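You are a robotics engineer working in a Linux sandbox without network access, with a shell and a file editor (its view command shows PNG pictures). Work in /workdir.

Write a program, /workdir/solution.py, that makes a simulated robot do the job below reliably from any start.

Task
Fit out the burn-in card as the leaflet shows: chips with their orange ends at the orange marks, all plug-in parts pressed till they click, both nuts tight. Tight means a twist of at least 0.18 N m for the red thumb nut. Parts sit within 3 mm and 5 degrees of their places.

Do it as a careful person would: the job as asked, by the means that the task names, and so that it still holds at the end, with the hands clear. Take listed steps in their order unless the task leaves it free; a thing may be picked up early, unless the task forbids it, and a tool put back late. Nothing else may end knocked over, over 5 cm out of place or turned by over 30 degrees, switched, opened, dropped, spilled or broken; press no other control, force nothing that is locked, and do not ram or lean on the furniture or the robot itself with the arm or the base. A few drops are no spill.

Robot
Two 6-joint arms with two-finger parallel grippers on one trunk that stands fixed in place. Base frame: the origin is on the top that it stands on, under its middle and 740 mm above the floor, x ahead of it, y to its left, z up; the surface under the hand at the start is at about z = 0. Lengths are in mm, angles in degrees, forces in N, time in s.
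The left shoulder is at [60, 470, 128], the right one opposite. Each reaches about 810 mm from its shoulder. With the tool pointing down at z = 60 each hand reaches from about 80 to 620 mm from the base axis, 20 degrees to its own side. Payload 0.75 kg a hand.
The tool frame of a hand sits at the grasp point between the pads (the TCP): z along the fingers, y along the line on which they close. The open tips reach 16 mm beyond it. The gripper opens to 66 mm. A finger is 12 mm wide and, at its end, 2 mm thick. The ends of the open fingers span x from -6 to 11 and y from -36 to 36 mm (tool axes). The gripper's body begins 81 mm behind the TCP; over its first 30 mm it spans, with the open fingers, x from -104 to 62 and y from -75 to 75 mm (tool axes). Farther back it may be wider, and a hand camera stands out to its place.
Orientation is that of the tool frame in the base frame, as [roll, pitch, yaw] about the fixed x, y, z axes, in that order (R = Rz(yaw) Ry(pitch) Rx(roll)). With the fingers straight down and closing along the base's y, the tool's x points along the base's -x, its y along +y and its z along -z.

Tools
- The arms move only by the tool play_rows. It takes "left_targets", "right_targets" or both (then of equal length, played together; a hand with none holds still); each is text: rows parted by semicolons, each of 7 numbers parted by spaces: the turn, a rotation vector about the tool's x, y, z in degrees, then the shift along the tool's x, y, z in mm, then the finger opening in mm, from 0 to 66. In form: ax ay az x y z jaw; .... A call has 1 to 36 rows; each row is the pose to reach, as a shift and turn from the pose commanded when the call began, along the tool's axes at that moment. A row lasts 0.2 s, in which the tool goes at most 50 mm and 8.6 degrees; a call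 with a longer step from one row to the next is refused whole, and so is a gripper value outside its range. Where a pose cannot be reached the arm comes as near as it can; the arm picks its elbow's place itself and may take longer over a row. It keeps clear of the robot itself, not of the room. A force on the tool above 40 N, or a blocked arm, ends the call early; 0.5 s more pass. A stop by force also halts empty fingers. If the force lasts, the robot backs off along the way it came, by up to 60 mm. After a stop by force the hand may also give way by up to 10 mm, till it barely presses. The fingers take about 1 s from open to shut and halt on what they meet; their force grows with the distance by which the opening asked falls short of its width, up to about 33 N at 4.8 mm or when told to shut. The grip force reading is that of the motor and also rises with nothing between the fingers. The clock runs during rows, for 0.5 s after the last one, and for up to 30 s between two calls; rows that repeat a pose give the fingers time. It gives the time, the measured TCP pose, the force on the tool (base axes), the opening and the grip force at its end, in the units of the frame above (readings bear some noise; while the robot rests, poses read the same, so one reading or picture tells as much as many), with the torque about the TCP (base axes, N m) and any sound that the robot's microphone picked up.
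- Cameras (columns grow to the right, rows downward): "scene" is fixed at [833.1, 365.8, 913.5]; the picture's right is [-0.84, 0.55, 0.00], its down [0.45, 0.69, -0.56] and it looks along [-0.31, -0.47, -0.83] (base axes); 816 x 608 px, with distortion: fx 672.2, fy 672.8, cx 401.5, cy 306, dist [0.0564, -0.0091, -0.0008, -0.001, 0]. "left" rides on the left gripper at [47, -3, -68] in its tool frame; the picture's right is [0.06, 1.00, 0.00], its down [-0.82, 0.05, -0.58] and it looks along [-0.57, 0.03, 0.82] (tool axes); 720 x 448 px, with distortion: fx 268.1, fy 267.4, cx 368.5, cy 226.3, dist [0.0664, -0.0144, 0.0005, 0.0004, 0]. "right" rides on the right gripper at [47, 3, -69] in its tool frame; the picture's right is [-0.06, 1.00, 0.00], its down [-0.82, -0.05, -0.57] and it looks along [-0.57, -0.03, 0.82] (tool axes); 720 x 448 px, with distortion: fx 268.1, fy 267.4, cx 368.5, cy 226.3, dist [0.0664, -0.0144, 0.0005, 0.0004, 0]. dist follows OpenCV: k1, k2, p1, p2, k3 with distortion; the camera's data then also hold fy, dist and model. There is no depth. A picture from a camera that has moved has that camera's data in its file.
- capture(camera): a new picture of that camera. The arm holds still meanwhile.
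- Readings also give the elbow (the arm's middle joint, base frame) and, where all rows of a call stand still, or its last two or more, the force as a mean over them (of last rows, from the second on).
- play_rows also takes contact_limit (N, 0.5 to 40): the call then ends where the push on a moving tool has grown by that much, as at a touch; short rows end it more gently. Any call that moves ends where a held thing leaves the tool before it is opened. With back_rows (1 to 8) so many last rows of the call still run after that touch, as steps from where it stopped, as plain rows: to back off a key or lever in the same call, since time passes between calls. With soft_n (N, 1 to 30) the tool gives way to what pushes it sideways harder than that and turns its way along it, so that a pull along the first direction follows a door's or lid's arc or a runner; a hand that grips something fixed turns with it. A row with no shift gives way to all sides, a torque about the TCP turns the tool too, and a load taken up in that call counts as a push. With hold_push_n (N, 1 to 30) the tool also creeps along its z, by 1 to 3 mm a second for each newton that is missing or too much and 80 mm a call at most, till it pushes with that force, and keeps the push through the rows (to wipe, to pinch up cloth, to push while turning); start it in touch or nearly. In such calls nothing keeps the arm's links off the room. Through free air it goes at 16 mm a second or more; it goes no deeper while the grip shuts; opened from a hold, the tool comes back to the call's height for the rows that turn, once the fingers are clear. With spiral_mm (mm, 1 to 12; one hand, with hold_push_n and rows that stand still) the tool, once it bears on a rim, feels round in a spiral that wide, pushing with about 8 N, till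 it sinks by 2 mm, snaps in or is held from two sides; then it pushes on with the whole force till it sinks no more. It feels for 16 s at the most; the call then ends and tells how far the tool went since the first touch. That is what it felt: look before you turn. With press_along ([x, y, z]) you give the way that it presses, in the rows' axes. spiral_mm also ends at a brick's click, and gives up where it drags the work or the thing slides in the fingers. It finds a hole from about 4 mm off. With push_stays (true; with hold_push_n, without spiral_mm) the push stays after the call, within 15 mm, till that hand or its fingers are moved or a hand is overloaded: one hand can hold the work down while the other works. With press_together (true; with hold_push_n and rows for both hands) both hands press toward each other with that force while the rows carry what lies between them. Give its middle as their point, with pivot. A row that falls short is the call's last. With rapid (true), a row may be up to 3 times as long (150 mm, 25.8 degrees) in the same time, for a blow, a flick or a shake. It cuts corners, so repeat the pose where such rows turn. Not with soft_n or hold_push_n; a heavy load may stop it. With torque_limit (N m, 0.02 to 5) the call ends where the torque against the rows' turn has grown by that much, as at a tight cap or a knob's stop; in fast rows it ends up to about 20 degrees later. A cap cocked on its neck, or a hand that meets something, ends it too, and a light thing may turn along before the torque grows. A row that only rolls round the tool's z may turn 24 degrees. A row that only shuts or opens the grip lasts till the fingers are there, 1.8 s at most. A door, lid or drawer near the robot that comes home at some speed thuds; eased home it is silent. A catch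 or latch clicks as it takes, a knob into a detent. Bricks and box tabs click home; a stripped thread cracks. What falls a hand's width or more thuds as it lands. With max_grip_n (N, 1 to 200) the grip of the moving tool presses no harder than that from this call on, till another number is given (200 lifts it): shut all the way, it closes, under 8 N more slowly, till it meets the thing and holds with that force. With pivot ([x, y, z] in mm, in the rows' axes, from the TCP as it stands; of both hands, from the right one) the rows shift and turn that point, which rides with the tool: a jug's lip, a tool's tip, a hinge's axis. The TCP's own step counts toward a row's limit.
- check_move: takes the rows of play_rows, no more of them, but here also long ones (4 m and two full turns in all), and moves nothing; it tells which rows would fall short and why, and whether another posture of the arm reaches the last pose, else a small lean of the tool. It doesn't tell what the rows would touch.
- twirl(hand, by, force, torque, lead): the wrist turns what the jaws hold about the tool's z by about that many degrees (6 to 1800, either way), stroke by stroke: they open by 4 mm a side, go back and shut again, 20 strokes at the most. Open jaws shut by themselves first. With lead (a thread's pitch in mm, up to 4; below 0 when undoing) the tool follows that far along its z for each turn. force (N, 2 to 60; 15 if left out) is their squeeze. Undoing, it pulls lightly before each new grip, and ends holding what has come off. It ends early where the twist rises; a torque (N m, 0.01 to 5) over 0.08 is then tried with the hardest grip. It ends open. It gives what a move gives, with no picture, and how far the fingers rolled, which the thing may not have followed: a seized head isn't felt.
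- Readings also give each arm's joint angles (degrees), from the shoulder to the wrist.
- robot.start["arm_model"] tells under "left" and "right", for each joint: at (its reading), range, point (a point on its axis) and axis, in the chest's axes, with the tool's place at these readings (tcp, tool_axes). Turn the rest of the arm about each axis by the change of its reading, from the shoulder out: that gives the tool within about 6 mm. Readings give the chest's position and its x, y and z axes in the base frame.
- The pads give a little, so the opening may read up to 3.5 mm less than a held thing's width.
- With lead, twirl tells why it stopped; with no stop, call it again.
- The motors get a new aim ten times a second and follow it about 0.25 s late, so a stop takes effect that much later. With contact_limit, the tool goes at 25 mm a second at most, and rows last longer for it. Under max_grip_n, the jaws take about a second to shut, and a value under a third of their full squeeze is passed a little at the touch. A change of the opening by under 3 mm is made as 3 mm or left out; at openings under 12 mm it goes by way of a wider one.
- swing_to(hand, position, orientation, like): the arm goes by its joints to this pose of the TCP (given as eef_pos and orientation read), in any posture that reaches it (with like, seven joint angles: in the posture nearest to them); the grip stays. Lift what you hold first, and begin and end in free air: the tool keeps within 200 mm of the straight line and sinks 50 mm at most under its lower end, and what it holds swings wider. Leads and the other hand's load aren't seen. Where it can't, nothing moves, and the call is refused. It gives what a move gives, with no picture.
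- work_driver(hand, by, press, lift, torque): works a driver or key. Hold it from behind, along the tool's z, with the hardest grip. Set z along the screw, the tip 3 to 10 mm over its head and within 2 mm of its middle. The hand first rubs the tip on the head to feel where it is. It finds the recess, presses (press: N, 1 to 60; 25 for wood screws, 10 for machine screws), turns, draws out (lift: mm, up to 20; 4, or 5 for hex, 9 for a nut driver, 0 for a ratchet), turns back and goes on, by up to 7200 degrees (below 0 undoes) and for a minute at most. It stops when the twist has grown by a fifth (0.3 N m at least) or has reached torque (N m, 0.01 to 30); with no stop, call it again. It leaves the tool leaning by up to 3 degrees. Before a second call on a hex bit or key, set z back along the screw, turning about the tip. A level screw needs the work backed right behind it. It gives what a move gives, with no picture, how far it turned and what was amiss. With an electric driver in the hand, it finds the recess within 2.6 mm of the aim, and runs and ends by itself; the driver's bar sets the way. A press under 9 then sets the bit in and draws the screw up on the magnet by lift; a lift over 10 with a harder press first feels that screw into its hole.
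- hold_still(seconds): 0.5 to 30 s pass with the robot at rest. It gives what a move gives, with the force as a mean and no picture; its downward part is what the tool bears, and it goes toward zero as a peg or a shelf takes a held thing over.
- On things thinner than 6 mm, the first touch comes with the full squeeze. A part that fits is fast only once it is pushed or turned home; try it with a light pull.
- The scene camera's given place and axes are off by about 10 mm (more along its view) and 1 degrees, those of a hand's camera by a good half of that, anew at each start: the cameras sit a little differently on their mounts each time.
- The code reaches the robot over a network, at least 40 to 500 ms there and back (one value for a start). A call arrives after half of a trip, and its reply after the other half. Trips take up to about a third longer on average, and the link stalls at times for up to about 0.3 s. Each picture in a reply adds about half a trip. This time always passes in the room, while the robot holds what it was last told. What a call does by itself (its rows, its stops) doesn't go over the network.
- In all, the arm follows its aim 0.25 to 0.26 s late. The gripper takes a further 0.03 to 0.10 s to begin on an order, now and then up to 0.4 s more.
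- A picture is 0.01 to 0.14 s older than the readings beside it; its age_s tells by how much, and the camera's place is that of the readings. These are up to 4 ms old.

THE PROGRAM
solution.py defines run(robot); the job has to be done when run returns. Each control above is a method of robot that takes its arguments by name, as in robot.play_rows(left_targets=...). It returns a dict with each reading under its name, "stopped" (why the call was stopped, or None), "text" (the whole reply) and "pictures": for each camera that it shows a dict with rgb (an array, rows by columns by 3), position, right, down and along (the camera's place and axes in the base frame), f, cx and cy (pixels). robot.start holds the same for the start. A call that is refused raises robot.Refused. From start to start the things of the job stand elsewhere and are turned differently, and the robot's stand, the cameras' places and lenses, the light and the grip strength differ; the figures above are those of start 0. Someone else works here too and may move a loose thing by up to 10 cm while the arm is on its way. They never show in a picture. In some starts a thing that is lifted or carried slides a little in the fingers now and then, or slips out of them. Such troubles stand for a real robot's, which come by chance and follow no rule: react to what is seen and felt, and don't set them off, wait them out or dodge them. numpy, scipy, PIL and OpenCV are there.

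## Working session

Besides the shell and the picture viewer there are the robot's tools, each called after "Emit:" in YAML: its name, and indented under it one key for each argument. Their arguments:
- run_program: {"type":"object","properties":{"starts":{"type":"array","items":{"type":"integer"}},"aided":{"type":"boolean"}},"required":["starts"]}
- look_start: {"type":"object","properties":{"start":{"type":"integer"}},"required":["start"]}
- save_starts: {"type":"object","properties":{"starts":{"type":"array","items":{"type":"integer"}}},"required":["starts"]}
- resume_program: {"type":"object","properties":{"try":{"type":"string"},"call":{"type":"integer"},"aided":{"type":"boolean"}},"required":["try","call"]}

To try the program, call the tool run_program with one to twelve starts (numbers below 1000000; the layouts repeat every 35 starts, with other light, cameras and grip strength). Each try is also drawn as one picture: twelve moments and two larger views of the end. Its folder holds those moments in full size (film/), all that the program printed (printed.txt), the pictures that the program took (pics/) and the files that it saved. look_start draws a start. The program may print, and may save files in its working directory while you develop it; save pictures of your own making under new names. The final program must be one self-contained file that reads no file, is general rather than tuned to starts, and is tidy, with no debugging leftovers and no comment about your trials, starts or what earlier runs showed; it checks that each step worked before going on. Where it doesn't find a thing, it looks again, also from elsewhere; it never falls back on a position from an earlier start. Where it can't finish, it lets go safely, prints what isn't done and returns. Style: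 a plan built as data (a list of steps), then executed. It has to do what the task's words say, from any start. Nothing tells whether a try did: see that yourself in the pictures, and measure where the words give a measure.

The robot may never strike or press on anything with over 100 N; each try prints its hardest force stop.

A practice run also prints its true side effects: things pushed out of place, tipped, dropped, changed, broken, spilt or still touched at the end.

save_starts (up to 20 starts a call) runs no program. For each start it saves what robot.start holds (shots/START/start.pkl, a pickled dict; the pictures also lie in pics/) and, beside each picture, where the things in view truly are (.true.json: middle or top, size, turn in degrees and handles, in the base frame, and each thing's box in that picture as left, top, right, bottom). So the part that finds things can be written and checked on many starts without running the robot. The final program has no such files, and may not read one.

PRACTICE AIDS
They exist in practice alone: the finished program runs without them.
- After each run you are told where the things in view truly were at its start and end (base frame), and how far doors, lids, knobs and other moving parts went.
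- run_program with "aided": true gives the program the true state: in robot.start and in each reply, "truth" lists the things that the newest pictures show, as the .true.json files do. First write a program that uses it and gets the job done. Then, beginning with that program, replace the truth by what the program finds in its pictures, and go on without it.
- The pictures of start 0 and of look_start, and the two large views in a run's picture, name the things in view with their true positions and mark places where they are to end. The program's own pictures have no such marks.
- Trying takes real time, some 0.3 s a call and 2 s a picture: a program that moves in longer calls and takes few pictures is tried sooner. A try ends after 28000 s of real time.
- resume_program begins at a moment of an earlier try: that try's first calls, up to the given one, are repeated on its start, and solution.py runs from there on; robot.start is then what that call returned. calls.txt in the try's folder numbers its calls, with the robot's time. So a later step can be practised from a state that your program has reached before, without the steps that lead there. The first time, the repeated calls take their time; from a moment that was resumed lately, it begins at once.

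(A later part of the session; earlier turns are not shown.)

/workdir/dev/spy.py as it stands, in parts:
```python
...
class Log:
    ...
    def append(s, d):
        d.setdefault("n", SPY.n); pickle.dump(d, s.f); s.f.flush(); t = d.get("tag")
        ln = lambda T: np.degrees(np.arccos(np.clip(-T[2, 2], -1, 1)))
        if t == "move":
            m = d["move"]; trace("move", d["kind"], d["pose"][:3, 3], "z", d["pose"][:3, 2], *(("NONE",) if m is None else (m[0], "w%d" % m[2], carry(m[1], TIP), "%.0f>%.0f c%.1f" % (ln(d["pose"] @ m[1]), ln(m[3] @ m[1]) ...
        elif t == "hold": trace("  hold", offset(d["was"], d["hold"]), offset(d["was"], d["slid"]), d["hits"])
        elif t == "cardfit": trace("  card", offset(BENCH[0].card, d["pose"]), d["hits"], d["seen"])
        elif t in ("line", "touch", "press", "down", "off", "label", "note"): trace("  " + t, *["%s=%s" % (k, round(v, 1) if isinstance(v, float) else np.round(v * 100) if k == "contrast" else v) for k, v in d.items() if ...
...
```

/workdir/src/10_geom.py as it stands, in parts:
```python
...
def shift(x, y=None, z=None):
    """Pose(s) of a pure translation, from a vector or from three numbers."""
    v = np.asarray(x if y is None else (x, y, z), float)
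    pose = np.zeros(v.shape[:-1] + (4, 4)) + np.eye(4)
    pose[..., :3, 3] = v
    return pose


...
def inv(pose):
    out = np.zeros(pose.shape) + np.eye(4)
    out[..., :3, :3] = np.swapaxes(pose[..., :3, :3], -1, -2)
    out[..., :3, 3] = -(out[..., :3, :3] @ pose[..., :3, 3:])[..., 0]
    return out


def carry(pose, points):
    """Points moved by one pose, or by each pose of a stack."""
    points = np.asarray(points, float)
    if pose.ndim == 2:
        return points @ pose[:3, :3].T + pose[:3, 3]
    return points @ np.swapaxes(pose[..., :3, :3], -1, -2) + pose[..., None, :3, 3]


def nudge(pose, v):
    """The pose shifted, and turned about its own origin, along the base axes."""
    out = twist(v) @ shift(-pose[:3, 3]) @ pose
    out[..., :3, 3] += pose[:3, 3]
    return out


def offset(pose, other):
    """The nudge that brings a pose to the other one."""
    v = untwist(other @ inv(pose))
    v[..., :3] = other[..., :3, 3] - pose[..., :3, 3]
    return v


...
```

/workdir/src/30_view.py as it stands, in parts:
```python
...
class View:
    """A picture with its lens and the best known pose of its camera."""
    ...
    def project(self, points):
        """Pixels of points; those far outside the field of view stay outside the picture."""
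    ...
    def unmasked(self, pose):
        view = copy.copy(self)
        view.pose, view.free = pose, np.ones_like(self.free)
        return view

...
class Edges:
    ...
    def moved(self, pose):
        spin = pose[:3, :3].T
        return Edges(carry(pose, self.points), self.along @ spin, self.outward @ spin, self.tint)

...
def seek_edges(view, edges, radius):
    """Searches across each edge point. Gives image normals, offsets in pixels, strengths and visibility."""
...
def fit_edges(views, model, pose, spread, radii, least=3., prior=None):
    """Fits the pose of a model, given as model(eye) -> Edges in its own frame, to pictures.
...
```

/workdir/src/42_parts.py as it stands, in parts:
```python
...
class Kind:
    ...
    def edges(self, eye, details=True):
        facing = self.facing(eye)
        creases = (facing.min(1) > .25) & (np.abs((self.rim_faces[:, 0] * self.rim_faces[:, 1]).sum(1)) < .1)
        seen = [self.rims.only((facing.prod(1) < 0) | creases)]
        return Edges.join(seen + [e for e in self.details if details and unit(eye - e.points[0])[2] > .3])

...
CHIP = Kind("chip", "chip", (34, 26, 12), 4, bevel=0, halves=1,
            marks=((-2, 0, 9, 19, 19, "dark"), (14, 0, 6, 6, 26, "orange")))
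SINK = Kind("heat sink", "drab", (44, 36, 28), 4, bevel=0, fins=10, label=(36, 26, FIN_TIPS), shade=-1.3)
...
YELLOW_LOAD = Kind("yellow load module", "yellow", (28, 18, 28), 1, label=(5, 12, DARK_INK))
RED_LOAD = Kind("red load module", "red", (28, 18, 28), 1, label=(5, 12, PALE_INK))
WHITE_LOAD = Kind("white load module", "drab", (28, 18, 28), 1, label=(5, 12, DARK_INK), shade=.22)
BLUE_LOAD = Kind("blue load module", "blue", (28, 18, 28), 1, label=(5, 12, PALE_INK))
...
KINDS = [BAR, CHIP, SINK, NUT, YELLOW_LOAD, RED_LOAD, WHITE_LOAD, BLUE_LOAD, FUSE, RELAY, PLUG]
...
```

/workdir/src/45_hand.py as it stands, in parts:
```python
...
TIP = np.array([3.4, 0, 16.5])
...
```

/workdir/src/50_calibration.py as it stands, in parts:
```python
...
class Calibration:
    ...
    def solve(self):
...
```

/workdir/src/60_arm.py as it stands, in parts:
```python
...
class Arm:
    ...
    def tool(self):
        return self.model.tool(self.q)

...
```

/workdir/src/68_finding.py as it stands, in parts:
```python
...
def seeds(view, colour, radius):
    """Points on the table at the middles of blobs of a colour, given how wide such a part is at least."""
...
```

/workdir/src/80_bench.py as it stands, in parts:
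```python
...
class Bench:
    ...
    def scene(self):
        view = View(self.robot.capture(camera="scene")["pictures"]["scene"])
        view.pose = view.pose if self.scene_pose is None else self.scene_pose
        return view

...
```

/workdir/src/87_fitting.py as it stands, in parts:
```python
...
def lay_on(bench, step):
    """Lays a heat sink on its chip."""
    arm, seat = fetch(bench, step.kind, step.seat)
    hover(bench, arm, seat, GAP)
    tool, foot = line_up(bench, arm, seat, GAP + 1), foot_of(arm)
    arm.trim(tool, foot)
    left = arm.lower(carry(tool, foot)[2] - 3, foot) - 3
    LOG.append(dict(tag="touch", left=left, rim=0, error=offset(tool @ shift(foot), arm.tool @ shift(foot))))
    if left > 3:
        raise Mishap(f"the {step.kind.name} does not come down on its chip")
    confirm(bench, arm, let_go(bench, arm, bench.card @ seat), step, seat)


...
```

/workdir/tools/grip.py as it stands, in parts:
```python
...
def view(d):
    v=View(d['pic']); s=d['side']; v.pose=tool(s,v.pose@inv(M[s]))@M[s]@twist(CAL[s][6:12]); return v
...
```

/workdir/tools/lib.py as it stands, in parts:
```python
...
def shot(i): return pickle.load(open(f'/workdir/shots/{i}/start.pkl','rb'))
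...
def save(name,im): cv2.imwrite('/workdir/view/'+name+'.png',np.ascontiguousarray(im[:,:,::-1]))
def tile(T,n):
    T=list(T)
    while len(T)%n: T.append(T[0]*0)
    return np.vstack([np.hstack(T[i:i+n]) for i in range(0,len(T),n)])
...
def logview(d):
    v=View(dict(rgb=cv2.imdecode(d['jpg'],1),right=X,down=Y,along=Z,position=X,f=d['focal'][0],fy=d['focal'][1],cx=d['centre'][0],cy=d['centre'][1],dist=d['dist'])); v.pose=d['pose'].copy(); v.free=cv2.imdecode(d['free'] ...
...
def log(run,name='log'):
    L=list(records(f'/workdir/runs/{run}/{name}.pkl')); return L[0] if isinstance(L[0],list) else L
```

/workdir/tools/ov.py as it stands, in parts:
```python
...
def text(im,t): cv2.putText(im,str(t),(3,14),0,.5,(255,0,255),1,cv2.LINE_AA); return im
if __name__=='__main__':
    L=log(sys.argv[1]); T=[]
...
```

View /workdir/view/a.png

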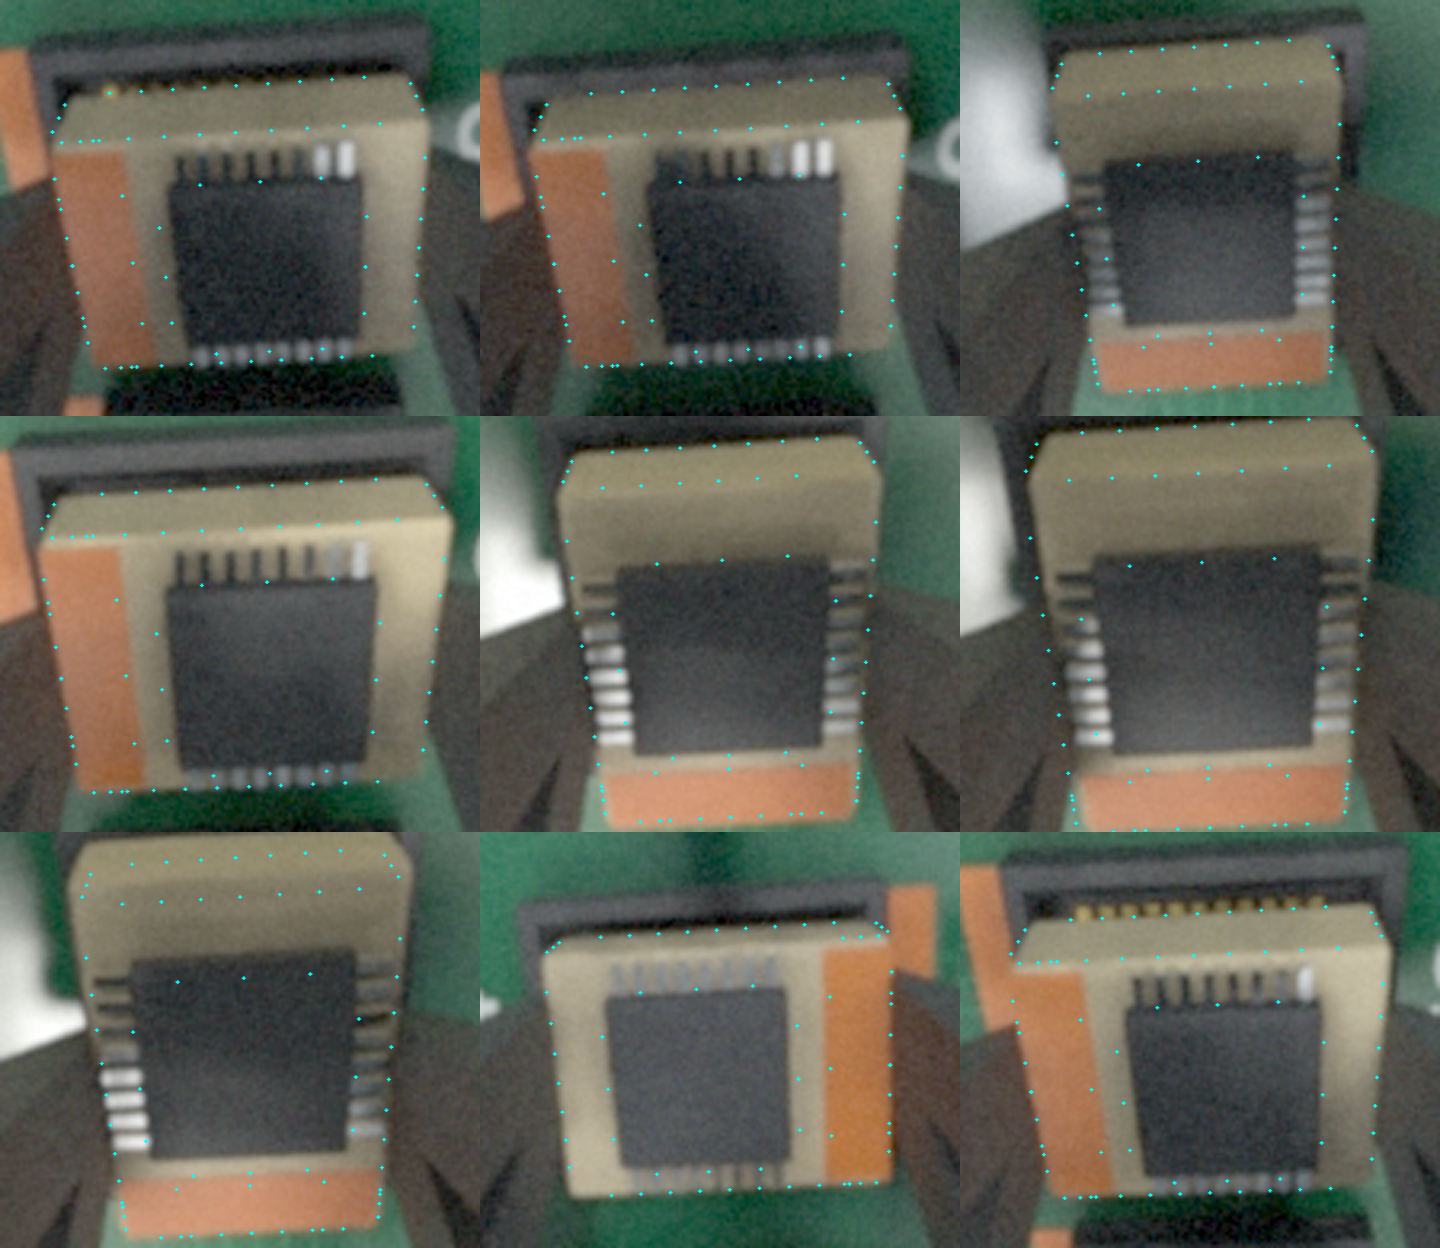

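```bash
cd /workdir/tools && cat > mf.py <<'E'
from lib import *
import dataclasses
def gather(name,runs,most=40):
    out=[]
    for run in runs:
        L=log(run); V={d['n']:d for d in L if d.get('tag')=='view'}
        for d in L:
            if d.get('tag') in('hold','measure') and d['kind']==name and d['n'] in V:
                P=d['tool']@d['hold'] if d['tag']=='hold' else d['pose']; h=max(a/max(b,1) for a,b in d['hits'])
                if h>.55 and np.linalg.norm(P[:3,3]-V[d['n']]['pose'][:3,3])<150: out.append((V[d['n']],P,d['tag']))
    out=[out[i] for i in np.random.default_rng(0).permutation(len(out))[:most]]
    return [(logview(v).unmasked(v['pose']) if t=='hold' else logview(v),P) for v,P,t in out]
def optimise(make,p,data,steps=6):
    p=np.array(p,float)
    for it in range(steps):
        k=make(p); H=np.eye(len(p))*.5; g=np.zeros(len(p)); hits=seen=0
        ks=[make(p+.02*e) for e in np.eye(len(p))]
        for i,(v,P) in enumerate(data):
            f=fit_edges([v],k.edges,P,[3,3,3,3,3,3],(3,2,2),least=4.); P=f.pose; data[i]=(v,P); hits+=f.hits; seen+=f.seen
            eye=carry(inv(P),v.eye); e=k.edges(eye).moved(P); n,found,st,vis=seek_edges(v,e,3 if it<3 else 2); good=vis&(st>4)
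            es=[x.edges(eye).moved(P) for x in ks]
            if any(len(x.points)!=len(e.points) for x in es): continue
            u=v.project(e.points)
            A=np.stack([((v.project(x.points)-u)*n).sum(1)/.02 for x in es],1)[good]
            B=np.stack([((v.project(carry(nudge(P,.02*d)@inv(P),e.points))-u)*n).sum(1)/.02 for d in np.eye(6)],1)[good]
            r=found[good]; w=1/((1. if it<3 else .5)**2+r**2); W=np.diag(w); S=W-W@B@np.linalg.solve(B.T@W@B+.1*np.eye(6),B.T@W)
            H+=A.T@S@A; g+=A.T@S@r
        print(p.round(2),hits,seen); p=p+np.linalg.solve(H,g)
    print('sd',np.sqrt(np.diag(np.linalg.inv(H))).round(2)); return p
if __name__=='__main__':
    runs=['012_start19','012_start4','012_start0']
    optimise(lambda p:dataclasses.replace(CHIP,size=(34,p[0],p[1]),marks=((p[2],0,p[1]/2+p[3],p[4],p[5],'dark'),(17-p[6]/2,0,p[1]/2,p[6],p[0],'orange'))),[26,12,-2.5,2.8,17.5,17.5,7],gather('chip',runs,70),8)
    optimise(lambda p:dataclasses.replace(SINK,size=(44,p[0],p[1])),[36,28],gather('heat sink',runs,40),4)
    for k in (YELLOW_LOAD,RED_LOAD,WHITE_LOAD,BLUE_LOAD): optimise(lambda p:dataclasses.replace(k,size=(28,p[0],p[1])),[18,28],gather(k.name,runs,30),3)
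E
python3 mf.py
```

```text
[26.  12.  -2.5  2.8 17.5 17.5  7. ] 3592 4828
[25.84 12.04 -2.35  2.67 17.87 17.76  6.78] 3847 4828
[25.66 12.25 -2.29  2.44 18.01 17.99  6.72] 3934 4815
[25.56 12.47 -2.27  2.25 18.09 18.12  6.7 ] 3960 4811
[25.52 12.52 -2.27  2.23 18.08 18.13  6.69] 3967 4810
[25.5  12.55 -2.27  2.2  18.07 18.14  6.69] 3980 4811
[25.48 12.57 -2.27  2.19 18.07 18.15  6.69] 3975 4809
[25.47 12.59 -2.27  2.18 18.07 18.16  6.69] 3973 4814
sd [0.02 0.05 0.01 0.03 0.02 0.03 0.02]
[36. 28.] 2136 2585
[35.88 28.3 ] 2154 2580
[35.84 28.4 ] 2151 2589
[35.82 28.44] 2145 2579
sd [0.02 0.07]
[18. 28.] 600 642
[18.02 27.97] 602 653
[18.04 27.94] 603 653
sd [0.09 0.12]
[18. 28.] 1229 1330
[18.01 28.04] 1230 1331
[18.01 28.06] 1230 1331
sd [0.05 0.17]
[18. 28.] 1155 1245
[18.01 28.18] 1152 1241
[18.03 28.24] 1156 1241
sd [0.07 0.15]
[18. 28.] 1032 1122
[18.02 27.91] 1040 1125
[18.03 27.85] 1047 1122
sd [0.05 0.11]
```

```bash
cd /workdir/tools && cat > hb2.py <<'E'
from lib import *
import dataclasses
K={k.name:k for k in KINDS}
K['chip']=dataclasses.replace(CHIP,size=(34,25.5,12.6),marks=((-2.27,0,8.5,18.1,18.15,'dark'),(17-3.35,0,6.3,6.7,25.5,'orange')))
K['heat sink']=dataclasses.replace(SINK,size=(44,35.8,28.4))
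for run in sys.argv[1:]:
    L=log(run); V={d['n']:d for d in L if d.get('tag')=='view'}; out=collections.defaultdict(list)
    R=[d for d in L if d.get('tag')=='room'][0]; C=shift(np.array([x['centre'] for x in R['truth'] if 'card' in x['name']][0])*(1,1,0)+1.8*Z)@inv(R['card'])
    for i,d in enumerate(L):
        if d['n']<1150 and d.get('tag')=='hold' and d['n'] in V and L[i+1].get('tag')=='cardfit':
            v=V[d['n']]; k=K[d['kind']]; view=logview(v); view=view.unmasked(view.pose); tool=d['tool']; axes=np.kron(np.eye(2),tool[:3,:3])
            f=fit_edges([view],k.edges,tool@d['was'],axes@np.diag([2,.5,2,.5,2,.5])**2@axes.T,(4,3,2,2),least=4.)
            P=C@R['card']@inv(L[i+1]['pose'])@f.pose@shift(0,0,1.2*(d['kind']=='chip'))
            t=[np.array(x['centre']) for x in v['truth'] or [] if d['kind'].split()[-1] in x['name']]
            if t:
                e=min((P[:3,3]-c for c in t),key=np.linalg.norm)
                if np.linalg.norm(e)<7: out[d['kind'],v['side'],round(v['opening']/4)*4].append([*e@tool[:3,:3],f.share,*offset(d['was'],inv(tool)@f.pose)[[0,1,2,4]]])
    for k,e in out.items(): print(run[-7:],k,len(e),np.mean(e,0).round(1),np.std(e,0).round(1))
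E
python3 hb2.py 012_start19 012_start4 012_start0
```

```text
start19 ('chip', 'right', 32) 17 [-0.  -0.1  0.   0.8  0.1  0.1 -0.3 -0.4] [0.3 0.4 0.5 0.1 0.3 0.1 0.3 2. ]
start19 ('chip', 'right', 24) 3 [-0.   0.3 -0.1  0.7  0.1  0.3 -0.3  0.8] [0.2 0.2 0.3 0.  0.  0.  0.2 0.3]
start19 ('heat sink', 'right', 44) 30 [-0.4  0.1  0.2  0.8  0.1  0.2 -0.4  0.7] [0.5 0.4 0.4 0.1 0.5 0.1 0.5 1.6]
start19 ('heat sink', 'right', 36) 3 [ 0.   0.2  1.9  0.5 -0.   0.1  0.6  0.1] [0.9 0.4 2.8 0.1 0.2 0.2 0.  0.4]
start19 ('heat sink', 'left', 44) 2 [ 0.3  0.2  0.4  0.9 -0.4  0.3 -0.2  0.3] [0.3 0.2 0.2 0.  0.  0.  0.  0. ]
start19 ('clamp bar', 'left', 20) 7 [-0.8  0.2  0.3  0.9  0.3  0.2 -0.9 -0. ] [0.2 0.3 0.2 0.  0.  0.  0.1 0.1]
start19 ('clamp bar', 'right', 20) 4 [-0.   0.1 -1.7  0.8  0.6  0.3 -1.8 -1.6] [0.3 0.4 1.2 0.1 0.4 0.1 1.3 0.9]
start19 ('thumb nut', 'left', 28) 6 [-2.4  0.2  1.3  0.8 -2.   0.1  0.8 -0.1] [0.3 0.3 0.8 0.  0.  0.  0.3 0. ]
start19 ('yellow load module', 'right', 28) 3 [ 0.1 -0.1 -1.   0.9  0.5  0.3  0.5 -0.6] [0.3 0.4 0.  0.  0.1 0.  0.1 0.2]
start19 ('red load module', 'right', 28) 2 [ 0.3 -0.2 -1.6  1.   0.2  0.1 -0.4  0.8] [0.3 0.1 0.  0.  0.1 0.1 0.5 0.2]Traceback (most recent call last):
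  File "/workdir/tools/hb2.py", line 10, in <module>
    if d['n']<1150 and d.get('tag')=='hold' and d['n'] in V and L[i+1].get('tag')=='cardfit':
                                                                ~^^^^^
IndexError: list index out of range
```

```bash
cd /workdir/tools && sed -i "s/for i,d in enumerate(L):/for i,d in enumerate(L[:-1]):/" hb2.py && python3 hb2.py 012_start4 012_start0; cat ../build.sh; cat plan0.py
```

```text
_start4 ('chip', 'right', 32) 9 [-0.2 -0.2  0.   0.8  0.9  0.  -1.1  1.2] [0.3 0.3 0.2 0.1 0.2 0.  0.3 1.8]
_start4 ('chip', 'right', 24) 11 [-0.1 -0.1 -0.3  0.7  0.9  0.3 -1.3  0.3] [0.5 0.3 0.4 0.1 1.2 0.1 2.1 0.9]
_start0 ('chip', 'right', 32) 30 [-0.1 -0.3 -0.1  0.8  0.  -0.1 -0.3 -1. ] [1.8 0.3 0.4 0.2 0.6 0.1 0.5 1.9]
_start0 ('heat sink', 'right', 44) 17 [-0.1  0.2  0.3  0.9 -0.2  0.1 -0.1 -0.6] [0.4 0.3 0.3 0.1 0.3 0.1 0.4 0.9]
_start0 ('clamp bar', 'right', 20) 2 [-2.8  0.1  0.2  0.9 -3.2  0.1 -0.7  0.4] [0.2 0.  0.2 0.  0.3 0.  0.1 0. ]
#!/bin/bash
cd /workdir
cat src/[0-9]*.py > solution.py
if [ -n "$1" ]; then cat dev/spy.py >> solution.py; for f in "$@"; do cat dev/$f.py >> solution.py; done; fi
python -m py_compile solution.py && wc -l solution.py
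python tools/lint.py
from det import *
for run in sys.argv[1:]:
    b,L,n=bench(run); V=[b.unobstructed(logview(d)) for d in L if d['tag']=='survey']
    f=f'/tmp/parts_{run}.pkl'
    if not os.path.exists(f): pickle.dump([(p.kind.name,p.pose) for p in find_parts(V,{k:k.count for k in KINDS if k is not BAR},b.ground,b.on_table)],open(f,'wb'))
    K={k.name:k for k in KINDS}; b.parts=[Part(K[n_],p) for n_,p in pickle.load(open(f,'rb'))]
    tr=L[0]['truth']; c=tr[0]['centre']; W=b.card@shift(-c[0],-c[1],0)
    for a in b.arms.values(): a.model.values[12:14]=W[:2,3]
    t=[t for t in tr if t['name']=='clamp bar'][0]; b.parts.append(Part(BAR,W@shift(t['centre'])@turn(2,t['yaw'])))
    for p in b.parts:
        if upward(p.pose)[2]>.99 and p.kind is not BAR: p.pose=p.kind.set_on(p.pose,b.ground(p.pose[:3,3],p.kind)[0][1])
        if p.kind in (SINK,) and p.pose[2,2]<0: p.pose=p.pose@turn(0,180)
    print(run,c)
    for s in PLAN[4:]:
        if os.environ.get("ONLY") and s.kind.name[:5] not in os.environ["ONLY"]:
            for p in [p for p in b.parts if p.kind is s.kind and not p.site][:1]: p.pose=b.card@s.seat; p.site=s.name
            continue
        kind,name,g=s.kind,s.name,s.seat
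        c=[p for p in b.parts if p.kind is kind and not p.site]
        if not c: continue
        p=c[0]; out=[]; t=time.time()
        for k in range(5):
            sp=b.space(p); m=plan_move(list(b.arms.values()),sp,p,b.card@shift(0,0,2+16.5*(kind is NUT))@g@kind.equals,b.places(p),15 if kind is NUT else 1.)
            if m is None: out.append('NONE'); break
            ln=lambda T:np.degrees(np.arccos(np.clip(-T[2,2],-1,1)))
            out.append('%s w%d v%.0f %.0f>%.0f c%.1f %s'%(m.arm.side[0],m.width,carry(m.grasp,TIP)[2],ln(p.pose@m.grasp),ln(m.place@m.grasp),m.cost,'' if m.final else m.place[:3,3].round()))
            p.pose=m.place
            if m.final: break
        p.pose=b.card@g; p.site=name
        print('  %-6s %-3s %.1fs'%(kind.name[:6],name[-2:],time.time()-t),' | '.join(out))
```

```bash
cd /workdir/tools && cat > /tmp/z.py <<'E'
import sys; sys.path.insert(0,'/workdir/tools')
from lib import *
T=[]
for i in range(35):
    v=View(shot(i)['pictures']['scene']); pts=seeds(v,'red',4); S=[]
    for p in pts:
        if 100<p[0]<750 and abs(p[1])<700 and len(S)<4:
            u=v.project(p).astype(int)
            if 14<u[0]<800 and 14<u[1]<590: S.append(cv2.resize(v.rgb[u[1]-14:u[1]+14,u[0]-14:u[0]+14],None,fx=3,fy=3,interpolation=cv2.INTER_CUBIC))
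    S+= [np.zeros((84,84,3),np.uint8)]*(4-len(S)); im=np.hstack(S).copy(); cv2.putText(im,str(i),(0,12),0,.45,(255,255,0),1); T.append(im)
save('a',tile(T,4))
E
python3 /tmp/z.py
```

```text
(no output)
```

View /workdir/view/a.png

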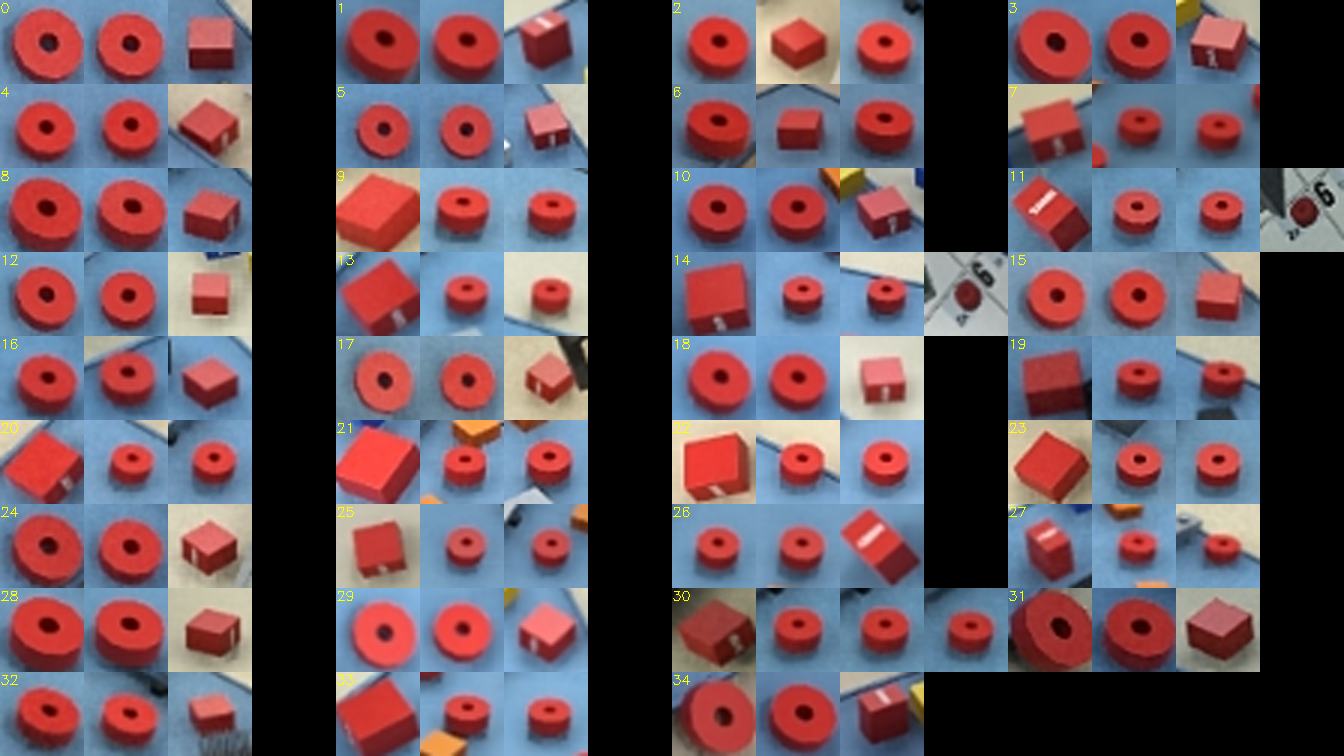

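```bash
cd /workdir/tools && python3 - <<'E'
from lib import *
for run,a,b in (('012_start19',80,87),('012_start19',175,182),('012_start4',81,88),('012_start0',229,236)):
    for c in log(run,'calls'):
        if a<=c['n']<=b: print(c['n'],len(c['aims']),'dq',(c['q']-c['q0']).round(2),'lag',(c['aims'][-1]-c['q']).round(2),'tip',carry(c['tool'],TIP).round(1),c['extra'][5:16])
    print()
E
```

```text
80 2 dq [ 0.01  0.15 -0.03 -0.03 -0.26 -0.02] lag [ 0.14 -0.29 -1.04 -0.1  -0.21  0.08] tip [ 374.2 -139.1   33.5] step<trim
81 2 dq [ 0.01  0.08 -0.09 -0.    0.01  0.01] lag [ 0.14 -0.37 -0.95 -0.1  -0.29  0.07] tip [ 374.4 -138.8   33.3] step<trim
82 2 dq [ 0.01 -0.05 -0.06 -0.02 -0.16  0.11] lag [ 0.12 -0.32 -0.89 -0.08 -0.13 -0.04] tip [ 375.  -137.9   34. ] step<trim
83 2 dq [-0.    0.05 -0.09 -0.    0.03  0.  ] lag [ 0.13 -0.37 -0.8  -0.15  0.2  -0.04] tip [ 375.2 -137.7   34. ] step<trim
84 2 dq [ 0.    0.02  0.01  0.   -0.03 -0.  ] lag [ 0.13 -0.39 -0.81 -0.15  0.36 -0.04] tip [ 375.2 -137.7   33.8] step<trim
85 4 dq [ 0.04  0.54 -0.16 -0.01  0.39 -0.14] lag [ 0.08  0.11 -0.65 -0.14 -0.03  0.1 ] tip [ 374.1 -138.8   30. ] step<lower
86 3 dq [ 0.02  0.01 -0.    0.   -0.01  0.01] lag [ 0.26  0.58  0.37  0.09 -0.2   0.1 ] tip [ 374.  -138.7   29.9] press<press
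87 3 dq [-0.01  0.03 -0.02 -0.06  0.06  0.02] lag [ 0.31  1.18  0.81  0.3  -0.32  0.08] tip [ 374.1 -139.    29.7] press<press

175 2 dq [-0.02 -0.08  0.57 -0.01  0.21 -0.06] lag [ 0.11 -0.71  0.09 -0.01 -0.07  0.06] tip [372.2 -89.3  33.5] step<trim
176 2 dq [ 0.03  0.02 -0.03 -0.07 -0.57  0.01] lag [ 0.08 -0.73  0.11  0.06 -0.41  0.06] tip [373.5 -87.5  33.4] step<trim
177 2 dq [-0.01 -0.    0.06 -0.   -0.06 -0.01] lag [ 0.09 -0.73  0.06  0.06 -0.4   0.07] tip [373.5 -87.6  33.1] step<trim
178 2 dq [ 0.02  0.01  0.    0.   -0.01  0.01] lag [ 0.07 -0.74  0.05  0.06 -0.5   0.05] tip [373.4 -87.5  33. ] step<trim
179 2 dq [-0.01  0.02 -0.02 -0.    0.   -0.01] lag [ 0.08 -0.77  0.08  0.06 -0.57  0.06] tip [373.5 -87.5  32.9] step<trim
180 2 dq [ 0.03  0.03  0.07 -0.09 -0.3   0.03] lag [ 0.04 -0.01  0.    0.15 -0.27  0.03] tip [374.  -86.9  32.2] step<lower
181 3 dq [-0.01 -0.    0.08  0.06 -0.13 -0.24] lag [ 0.22  0.43  0.55  0.09 -0.37  0.34] tip [373.9 -86.8  31.8] press<press
182 3 dq [-0.06  0.21  0.16  0.05 -0.11  0.01] lag [ 0.33  0.93  0.86  0.19 -0.35  0.33] tip [373.8 -87.7  29.1] press<press

81 2 dq [-0.09  0.16  0.18  0.07  0.45 -0.02] lag [-0.1  -0.66 -0.06 -0.07 -0.08  0.01] tip [ 403.7 -167.4   33.9] step<trim
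82 2 dq [ 0.02 -0.02  0.06  0.39 -0.53 -0.02] lag [-0.12 -0.64 -0.12  0.11 -0.19  0.03] tip [ 403.9 -165.1   33.7] step<trim
83 2 dq [ 0.02  0.    0.05 -0.3  -0.05  0.01] lag [-0.13 -0.64 -0.17 -0.09 -0.23  0.02] tip [ 404.4 -165.9   33.4] step<trim
84 2 dq [-0.01 -0.    0.04 -0.   -0.04 -0.01] lag [-0.13 -0.64 -0.21 -0.09 -0.27  0.03] tip [ 404.4 -166.    33.2] step<trim
85 2 dq [ 0.    0.01  0.01  0.   -0.01 -0.  ] lag [-0.13 -0.65 -0.22 -0.09 -0.33  0.03] tip [ 404.4 -166.    33.1] step<trim
86 2 dq [-0.01  0.08 -0.11  0.01 -0.13  0.19] lag [-0.12  0.15 -0.11 -0.1  -0.2  -0.16] tip [ 405.1 -165.3   32.9] step<lower
87 3 dq [-0.01  0.32  0.23 -0.13 -0.11  0.44] lag [ 0.23  0.21  0.21  0.25 -0.23 -0.39] tip [ 404.4 -166.7   29.1] press<press
88 3 dq [ 0.01 -0.17  0.33 -0.   -0.45 -0.1 ] lag [ 0.23  1.28  0.59  0.45 -0.44 -0.29] tip [ 404.5 -166.5   29. ] press<press

229 2 dq [ 0.03  0.15  0.01 -0.24  0.19 -0.05] lag [-0.06 -0.56  0.01 -0.15 -0.06  0.41] tip [ 412.4 -190.6   35.2] step<trim
230 2 dq [-0.    0.01  0.06  0.   -0.06 -0.  ] lag [-0.06 -0.58 -0.06 -0.15 -0.29  0.41] tip [ 412.3 -190.7   34.8] step<trim
231 2 dq [-0.    0.01  0.13 -0.04 -0.37  0.41] lag [-0.05 -0.58 -0.19 -0.11 -0.04  0.  ] tip [ 412.9 -190.5   34.1] step<trim
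232 2 dq [-0.02 -0.01  0.12  0.23 -0.14 -0.61] lag [-0.04 -0.58 -0.31 -0.01  0.1  -0.06] tip [ 412.4 -190.    33.6] step<trim
233 2 dq [ 0.02  0.04 -0.02 -0.26  0.15  0.03] lag [-0.06 -0.61 -0.29 -0.06 -0.05 -0.09] tip [ 412.4 -190.9   33.4] step<trim
234 2 dq [ 0.03  0.24  0.04  0.21 -0.17 -0.06] lag [-0.09 -0.13 -0.33 -0.27  0.12 -0.04] tip [ 411.8 -190.2   31.3] step<lower
235 3 dq [ 0.03  0.21  0.02 -0.08 -0.19  0.35] lag [ 0.07  0.11  0.65  0.08 -0.    0.1 ] tip [ 412.  -190.1   29.5] press<press
236 3 dq [-0.   -0.09  0.3  -0.04 -0.42  0.11] lag [ 0.08  0.94  0.89  0.24  0.11 -0.01] tip [ 412.  -190.3   28.8] press<press
```

```bash
cd /workdir/tools && python3 - <<'E'
from lib import *
for run in ('012_start19','012_start4','012_start0'):
    C=log(run,'calls'); L=log(run); R=[]
    # shoulder lag at the end of any free downward move, and elbow lags
    rows=[]
    for p,c in zip(C,C[1:]):
        if len(c['aims'])<2 or 'press' in c['extra'] or 'set_down' in c['extra'] or 'lower' in c['extra']: continue
        A=np.vstack([p['aims'][-1],c['aims']]) if p['side']==c['side'] else c['aims']; last=A[-1]-A[max(0,len(A)-4)]; dq=c['q']-c['q0']
        q=c['q']; rows.append([c['side']=='left',*last[1:3],*dq[1:3],*(c['aims'][-1]-q)[1:3],q[1],q[2],q[4],c['extra'].startswith('follow<travel')])
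    r=np.array(rows,float)
    for side in (0,1):
        for j,nm in ((0,'sh'),(1,'el')):
            for sg in (1,-1):
                m=(r[:,0]==side)&(sg*r[:,1+j]>.3)&((sg*r[:,3+j]>.5)|(r[:,10]>0))
                if m.sum()<8: continue
                q=r[m][:,7:10]; a=np.radians(np.cumsum(q,1)+(11,0,0)); F=np.c_[np.ones(m.sum()),np.sin(a)@(.56,.3,.1) if j==0 else np.sin(a[:,1:])@(.75,.25)]
                y=r[m,5+j]; co=np.linalg.lstsq(F,y,rcond=None)[0]
                print(run[-7:],'LR'[1-side],nm,sg,m.sum(),'mean %.2f sd %.2f'%(y.mean(),y.std()),'fit',co,'res %.2f'%(y-F@co).std())
    V={d['n']:d for d in L if d.get('tag')=='move'}
    e=[(d['kind'][:4],round(float(carry(inv(d['was']),TIP)[2]),1)) for d in L if d.get('tag')=='hold' and d['kind']=='chip']
    print([x[1] for x,y in zip(e,[0]+e) if x!=y])
E
```

```text
start19 R sh 1 214 mean -0.39 sd 0.37 fit [ 0.19 -0.89] res 0.34
start19 R sh -1 191 mean -1.75 sd 0.68 fit [-0.36 -2.57] res 0.42
start19 R el 1 226 mean 0.03 sd 0.44 fit [ 0.33 -0.42] res 0.44
start19 R el -1 223 mean -0.84 sd 0.59 fit [-0.12 -1.01] res 0.58
start19 L sh 1 71 mean -0.47 sd 0.80 fit [ 0.89 -2.02] res 0.75
start19 L sh -1 68 mean -1.41 sd 0.67 fit [-0.25 -2.75] res 0.35
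start19 L el 1 86 mean 0.13 sd 0.45 fit [-0.43  0.76] res 0.45
start19 L el -1 72 mean -0.57 sd 1.45 fit [ 0.31 -1.18] res 1.44
[-2.6, -0.5, -0.7, 0.8, 0.3, 1.3, 1.2]
_start4 R sh 1 54 mean -0.30 sd 0.17 fit [ 0.03 -0.5 ] res 0.16
_start4 R sh -1 55 mean -1.79 sd 0.64 fit [ 0.38 -3.66] res 0.44
_start4 R el 1 50 mean -0.18 sd 0.31 fit [ 0.38 -0.79] res 0.31
_start4 R el -1 51 mean -0.84 sd 0.37 fit [ 0.55 -1.95] res 0.36
_start4 L sh 1 8 mean -0.34 sd 0.28 fit [-0.84  0.69] res 0.27
_start4 L el -1 8 mean -1.00 sd 0.47 fit [ 0.31 -1.71] res 0.46
[0.0, -0.2, -3.4, -1.0, 0.7, -4.9, -1.8, 0.6, -3.2, -0.7, -6.7]
_start0 R sh 1 136 mean -0.32 sd 0.24 fit [-0.01 -0.5 ] res 0.23
_start0 R sh -1 121 mean -1.63 sd 0.53 fit [-0.12 -3.03] res 0.24
_start0 R el 1 123 mean -0.03 sd 0.24 fit [ 0.47 -0.73] res 0.24
_start0 R el -1 131 mean -0.91 sd 0.43 fit [-0.3  -0.87] res 0.43
_start0 L sh 1 27 mean -0.79 sd 0.57 fit [ 1.08 -2.43] res 0.53
_start0 L sh -1 24 mean -1.55 sd 0.74 fit [-0.18 -3.07] res 0.17
_start0 L el 1 23 mean 0.23 sd 0.38 fit [-0.83  1.39] res 0.37
_start0 L el -1 26 mean -0.15 sd 1.11 fit [ 3.99 -5.28] res 1.06
[-2.0, -1.7, -1.0, -0.6, 0.1, -0.2, 0.2, 0.1, -0.9, -1.4, -0.5, -1.0, -1.2, -0.1]
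```

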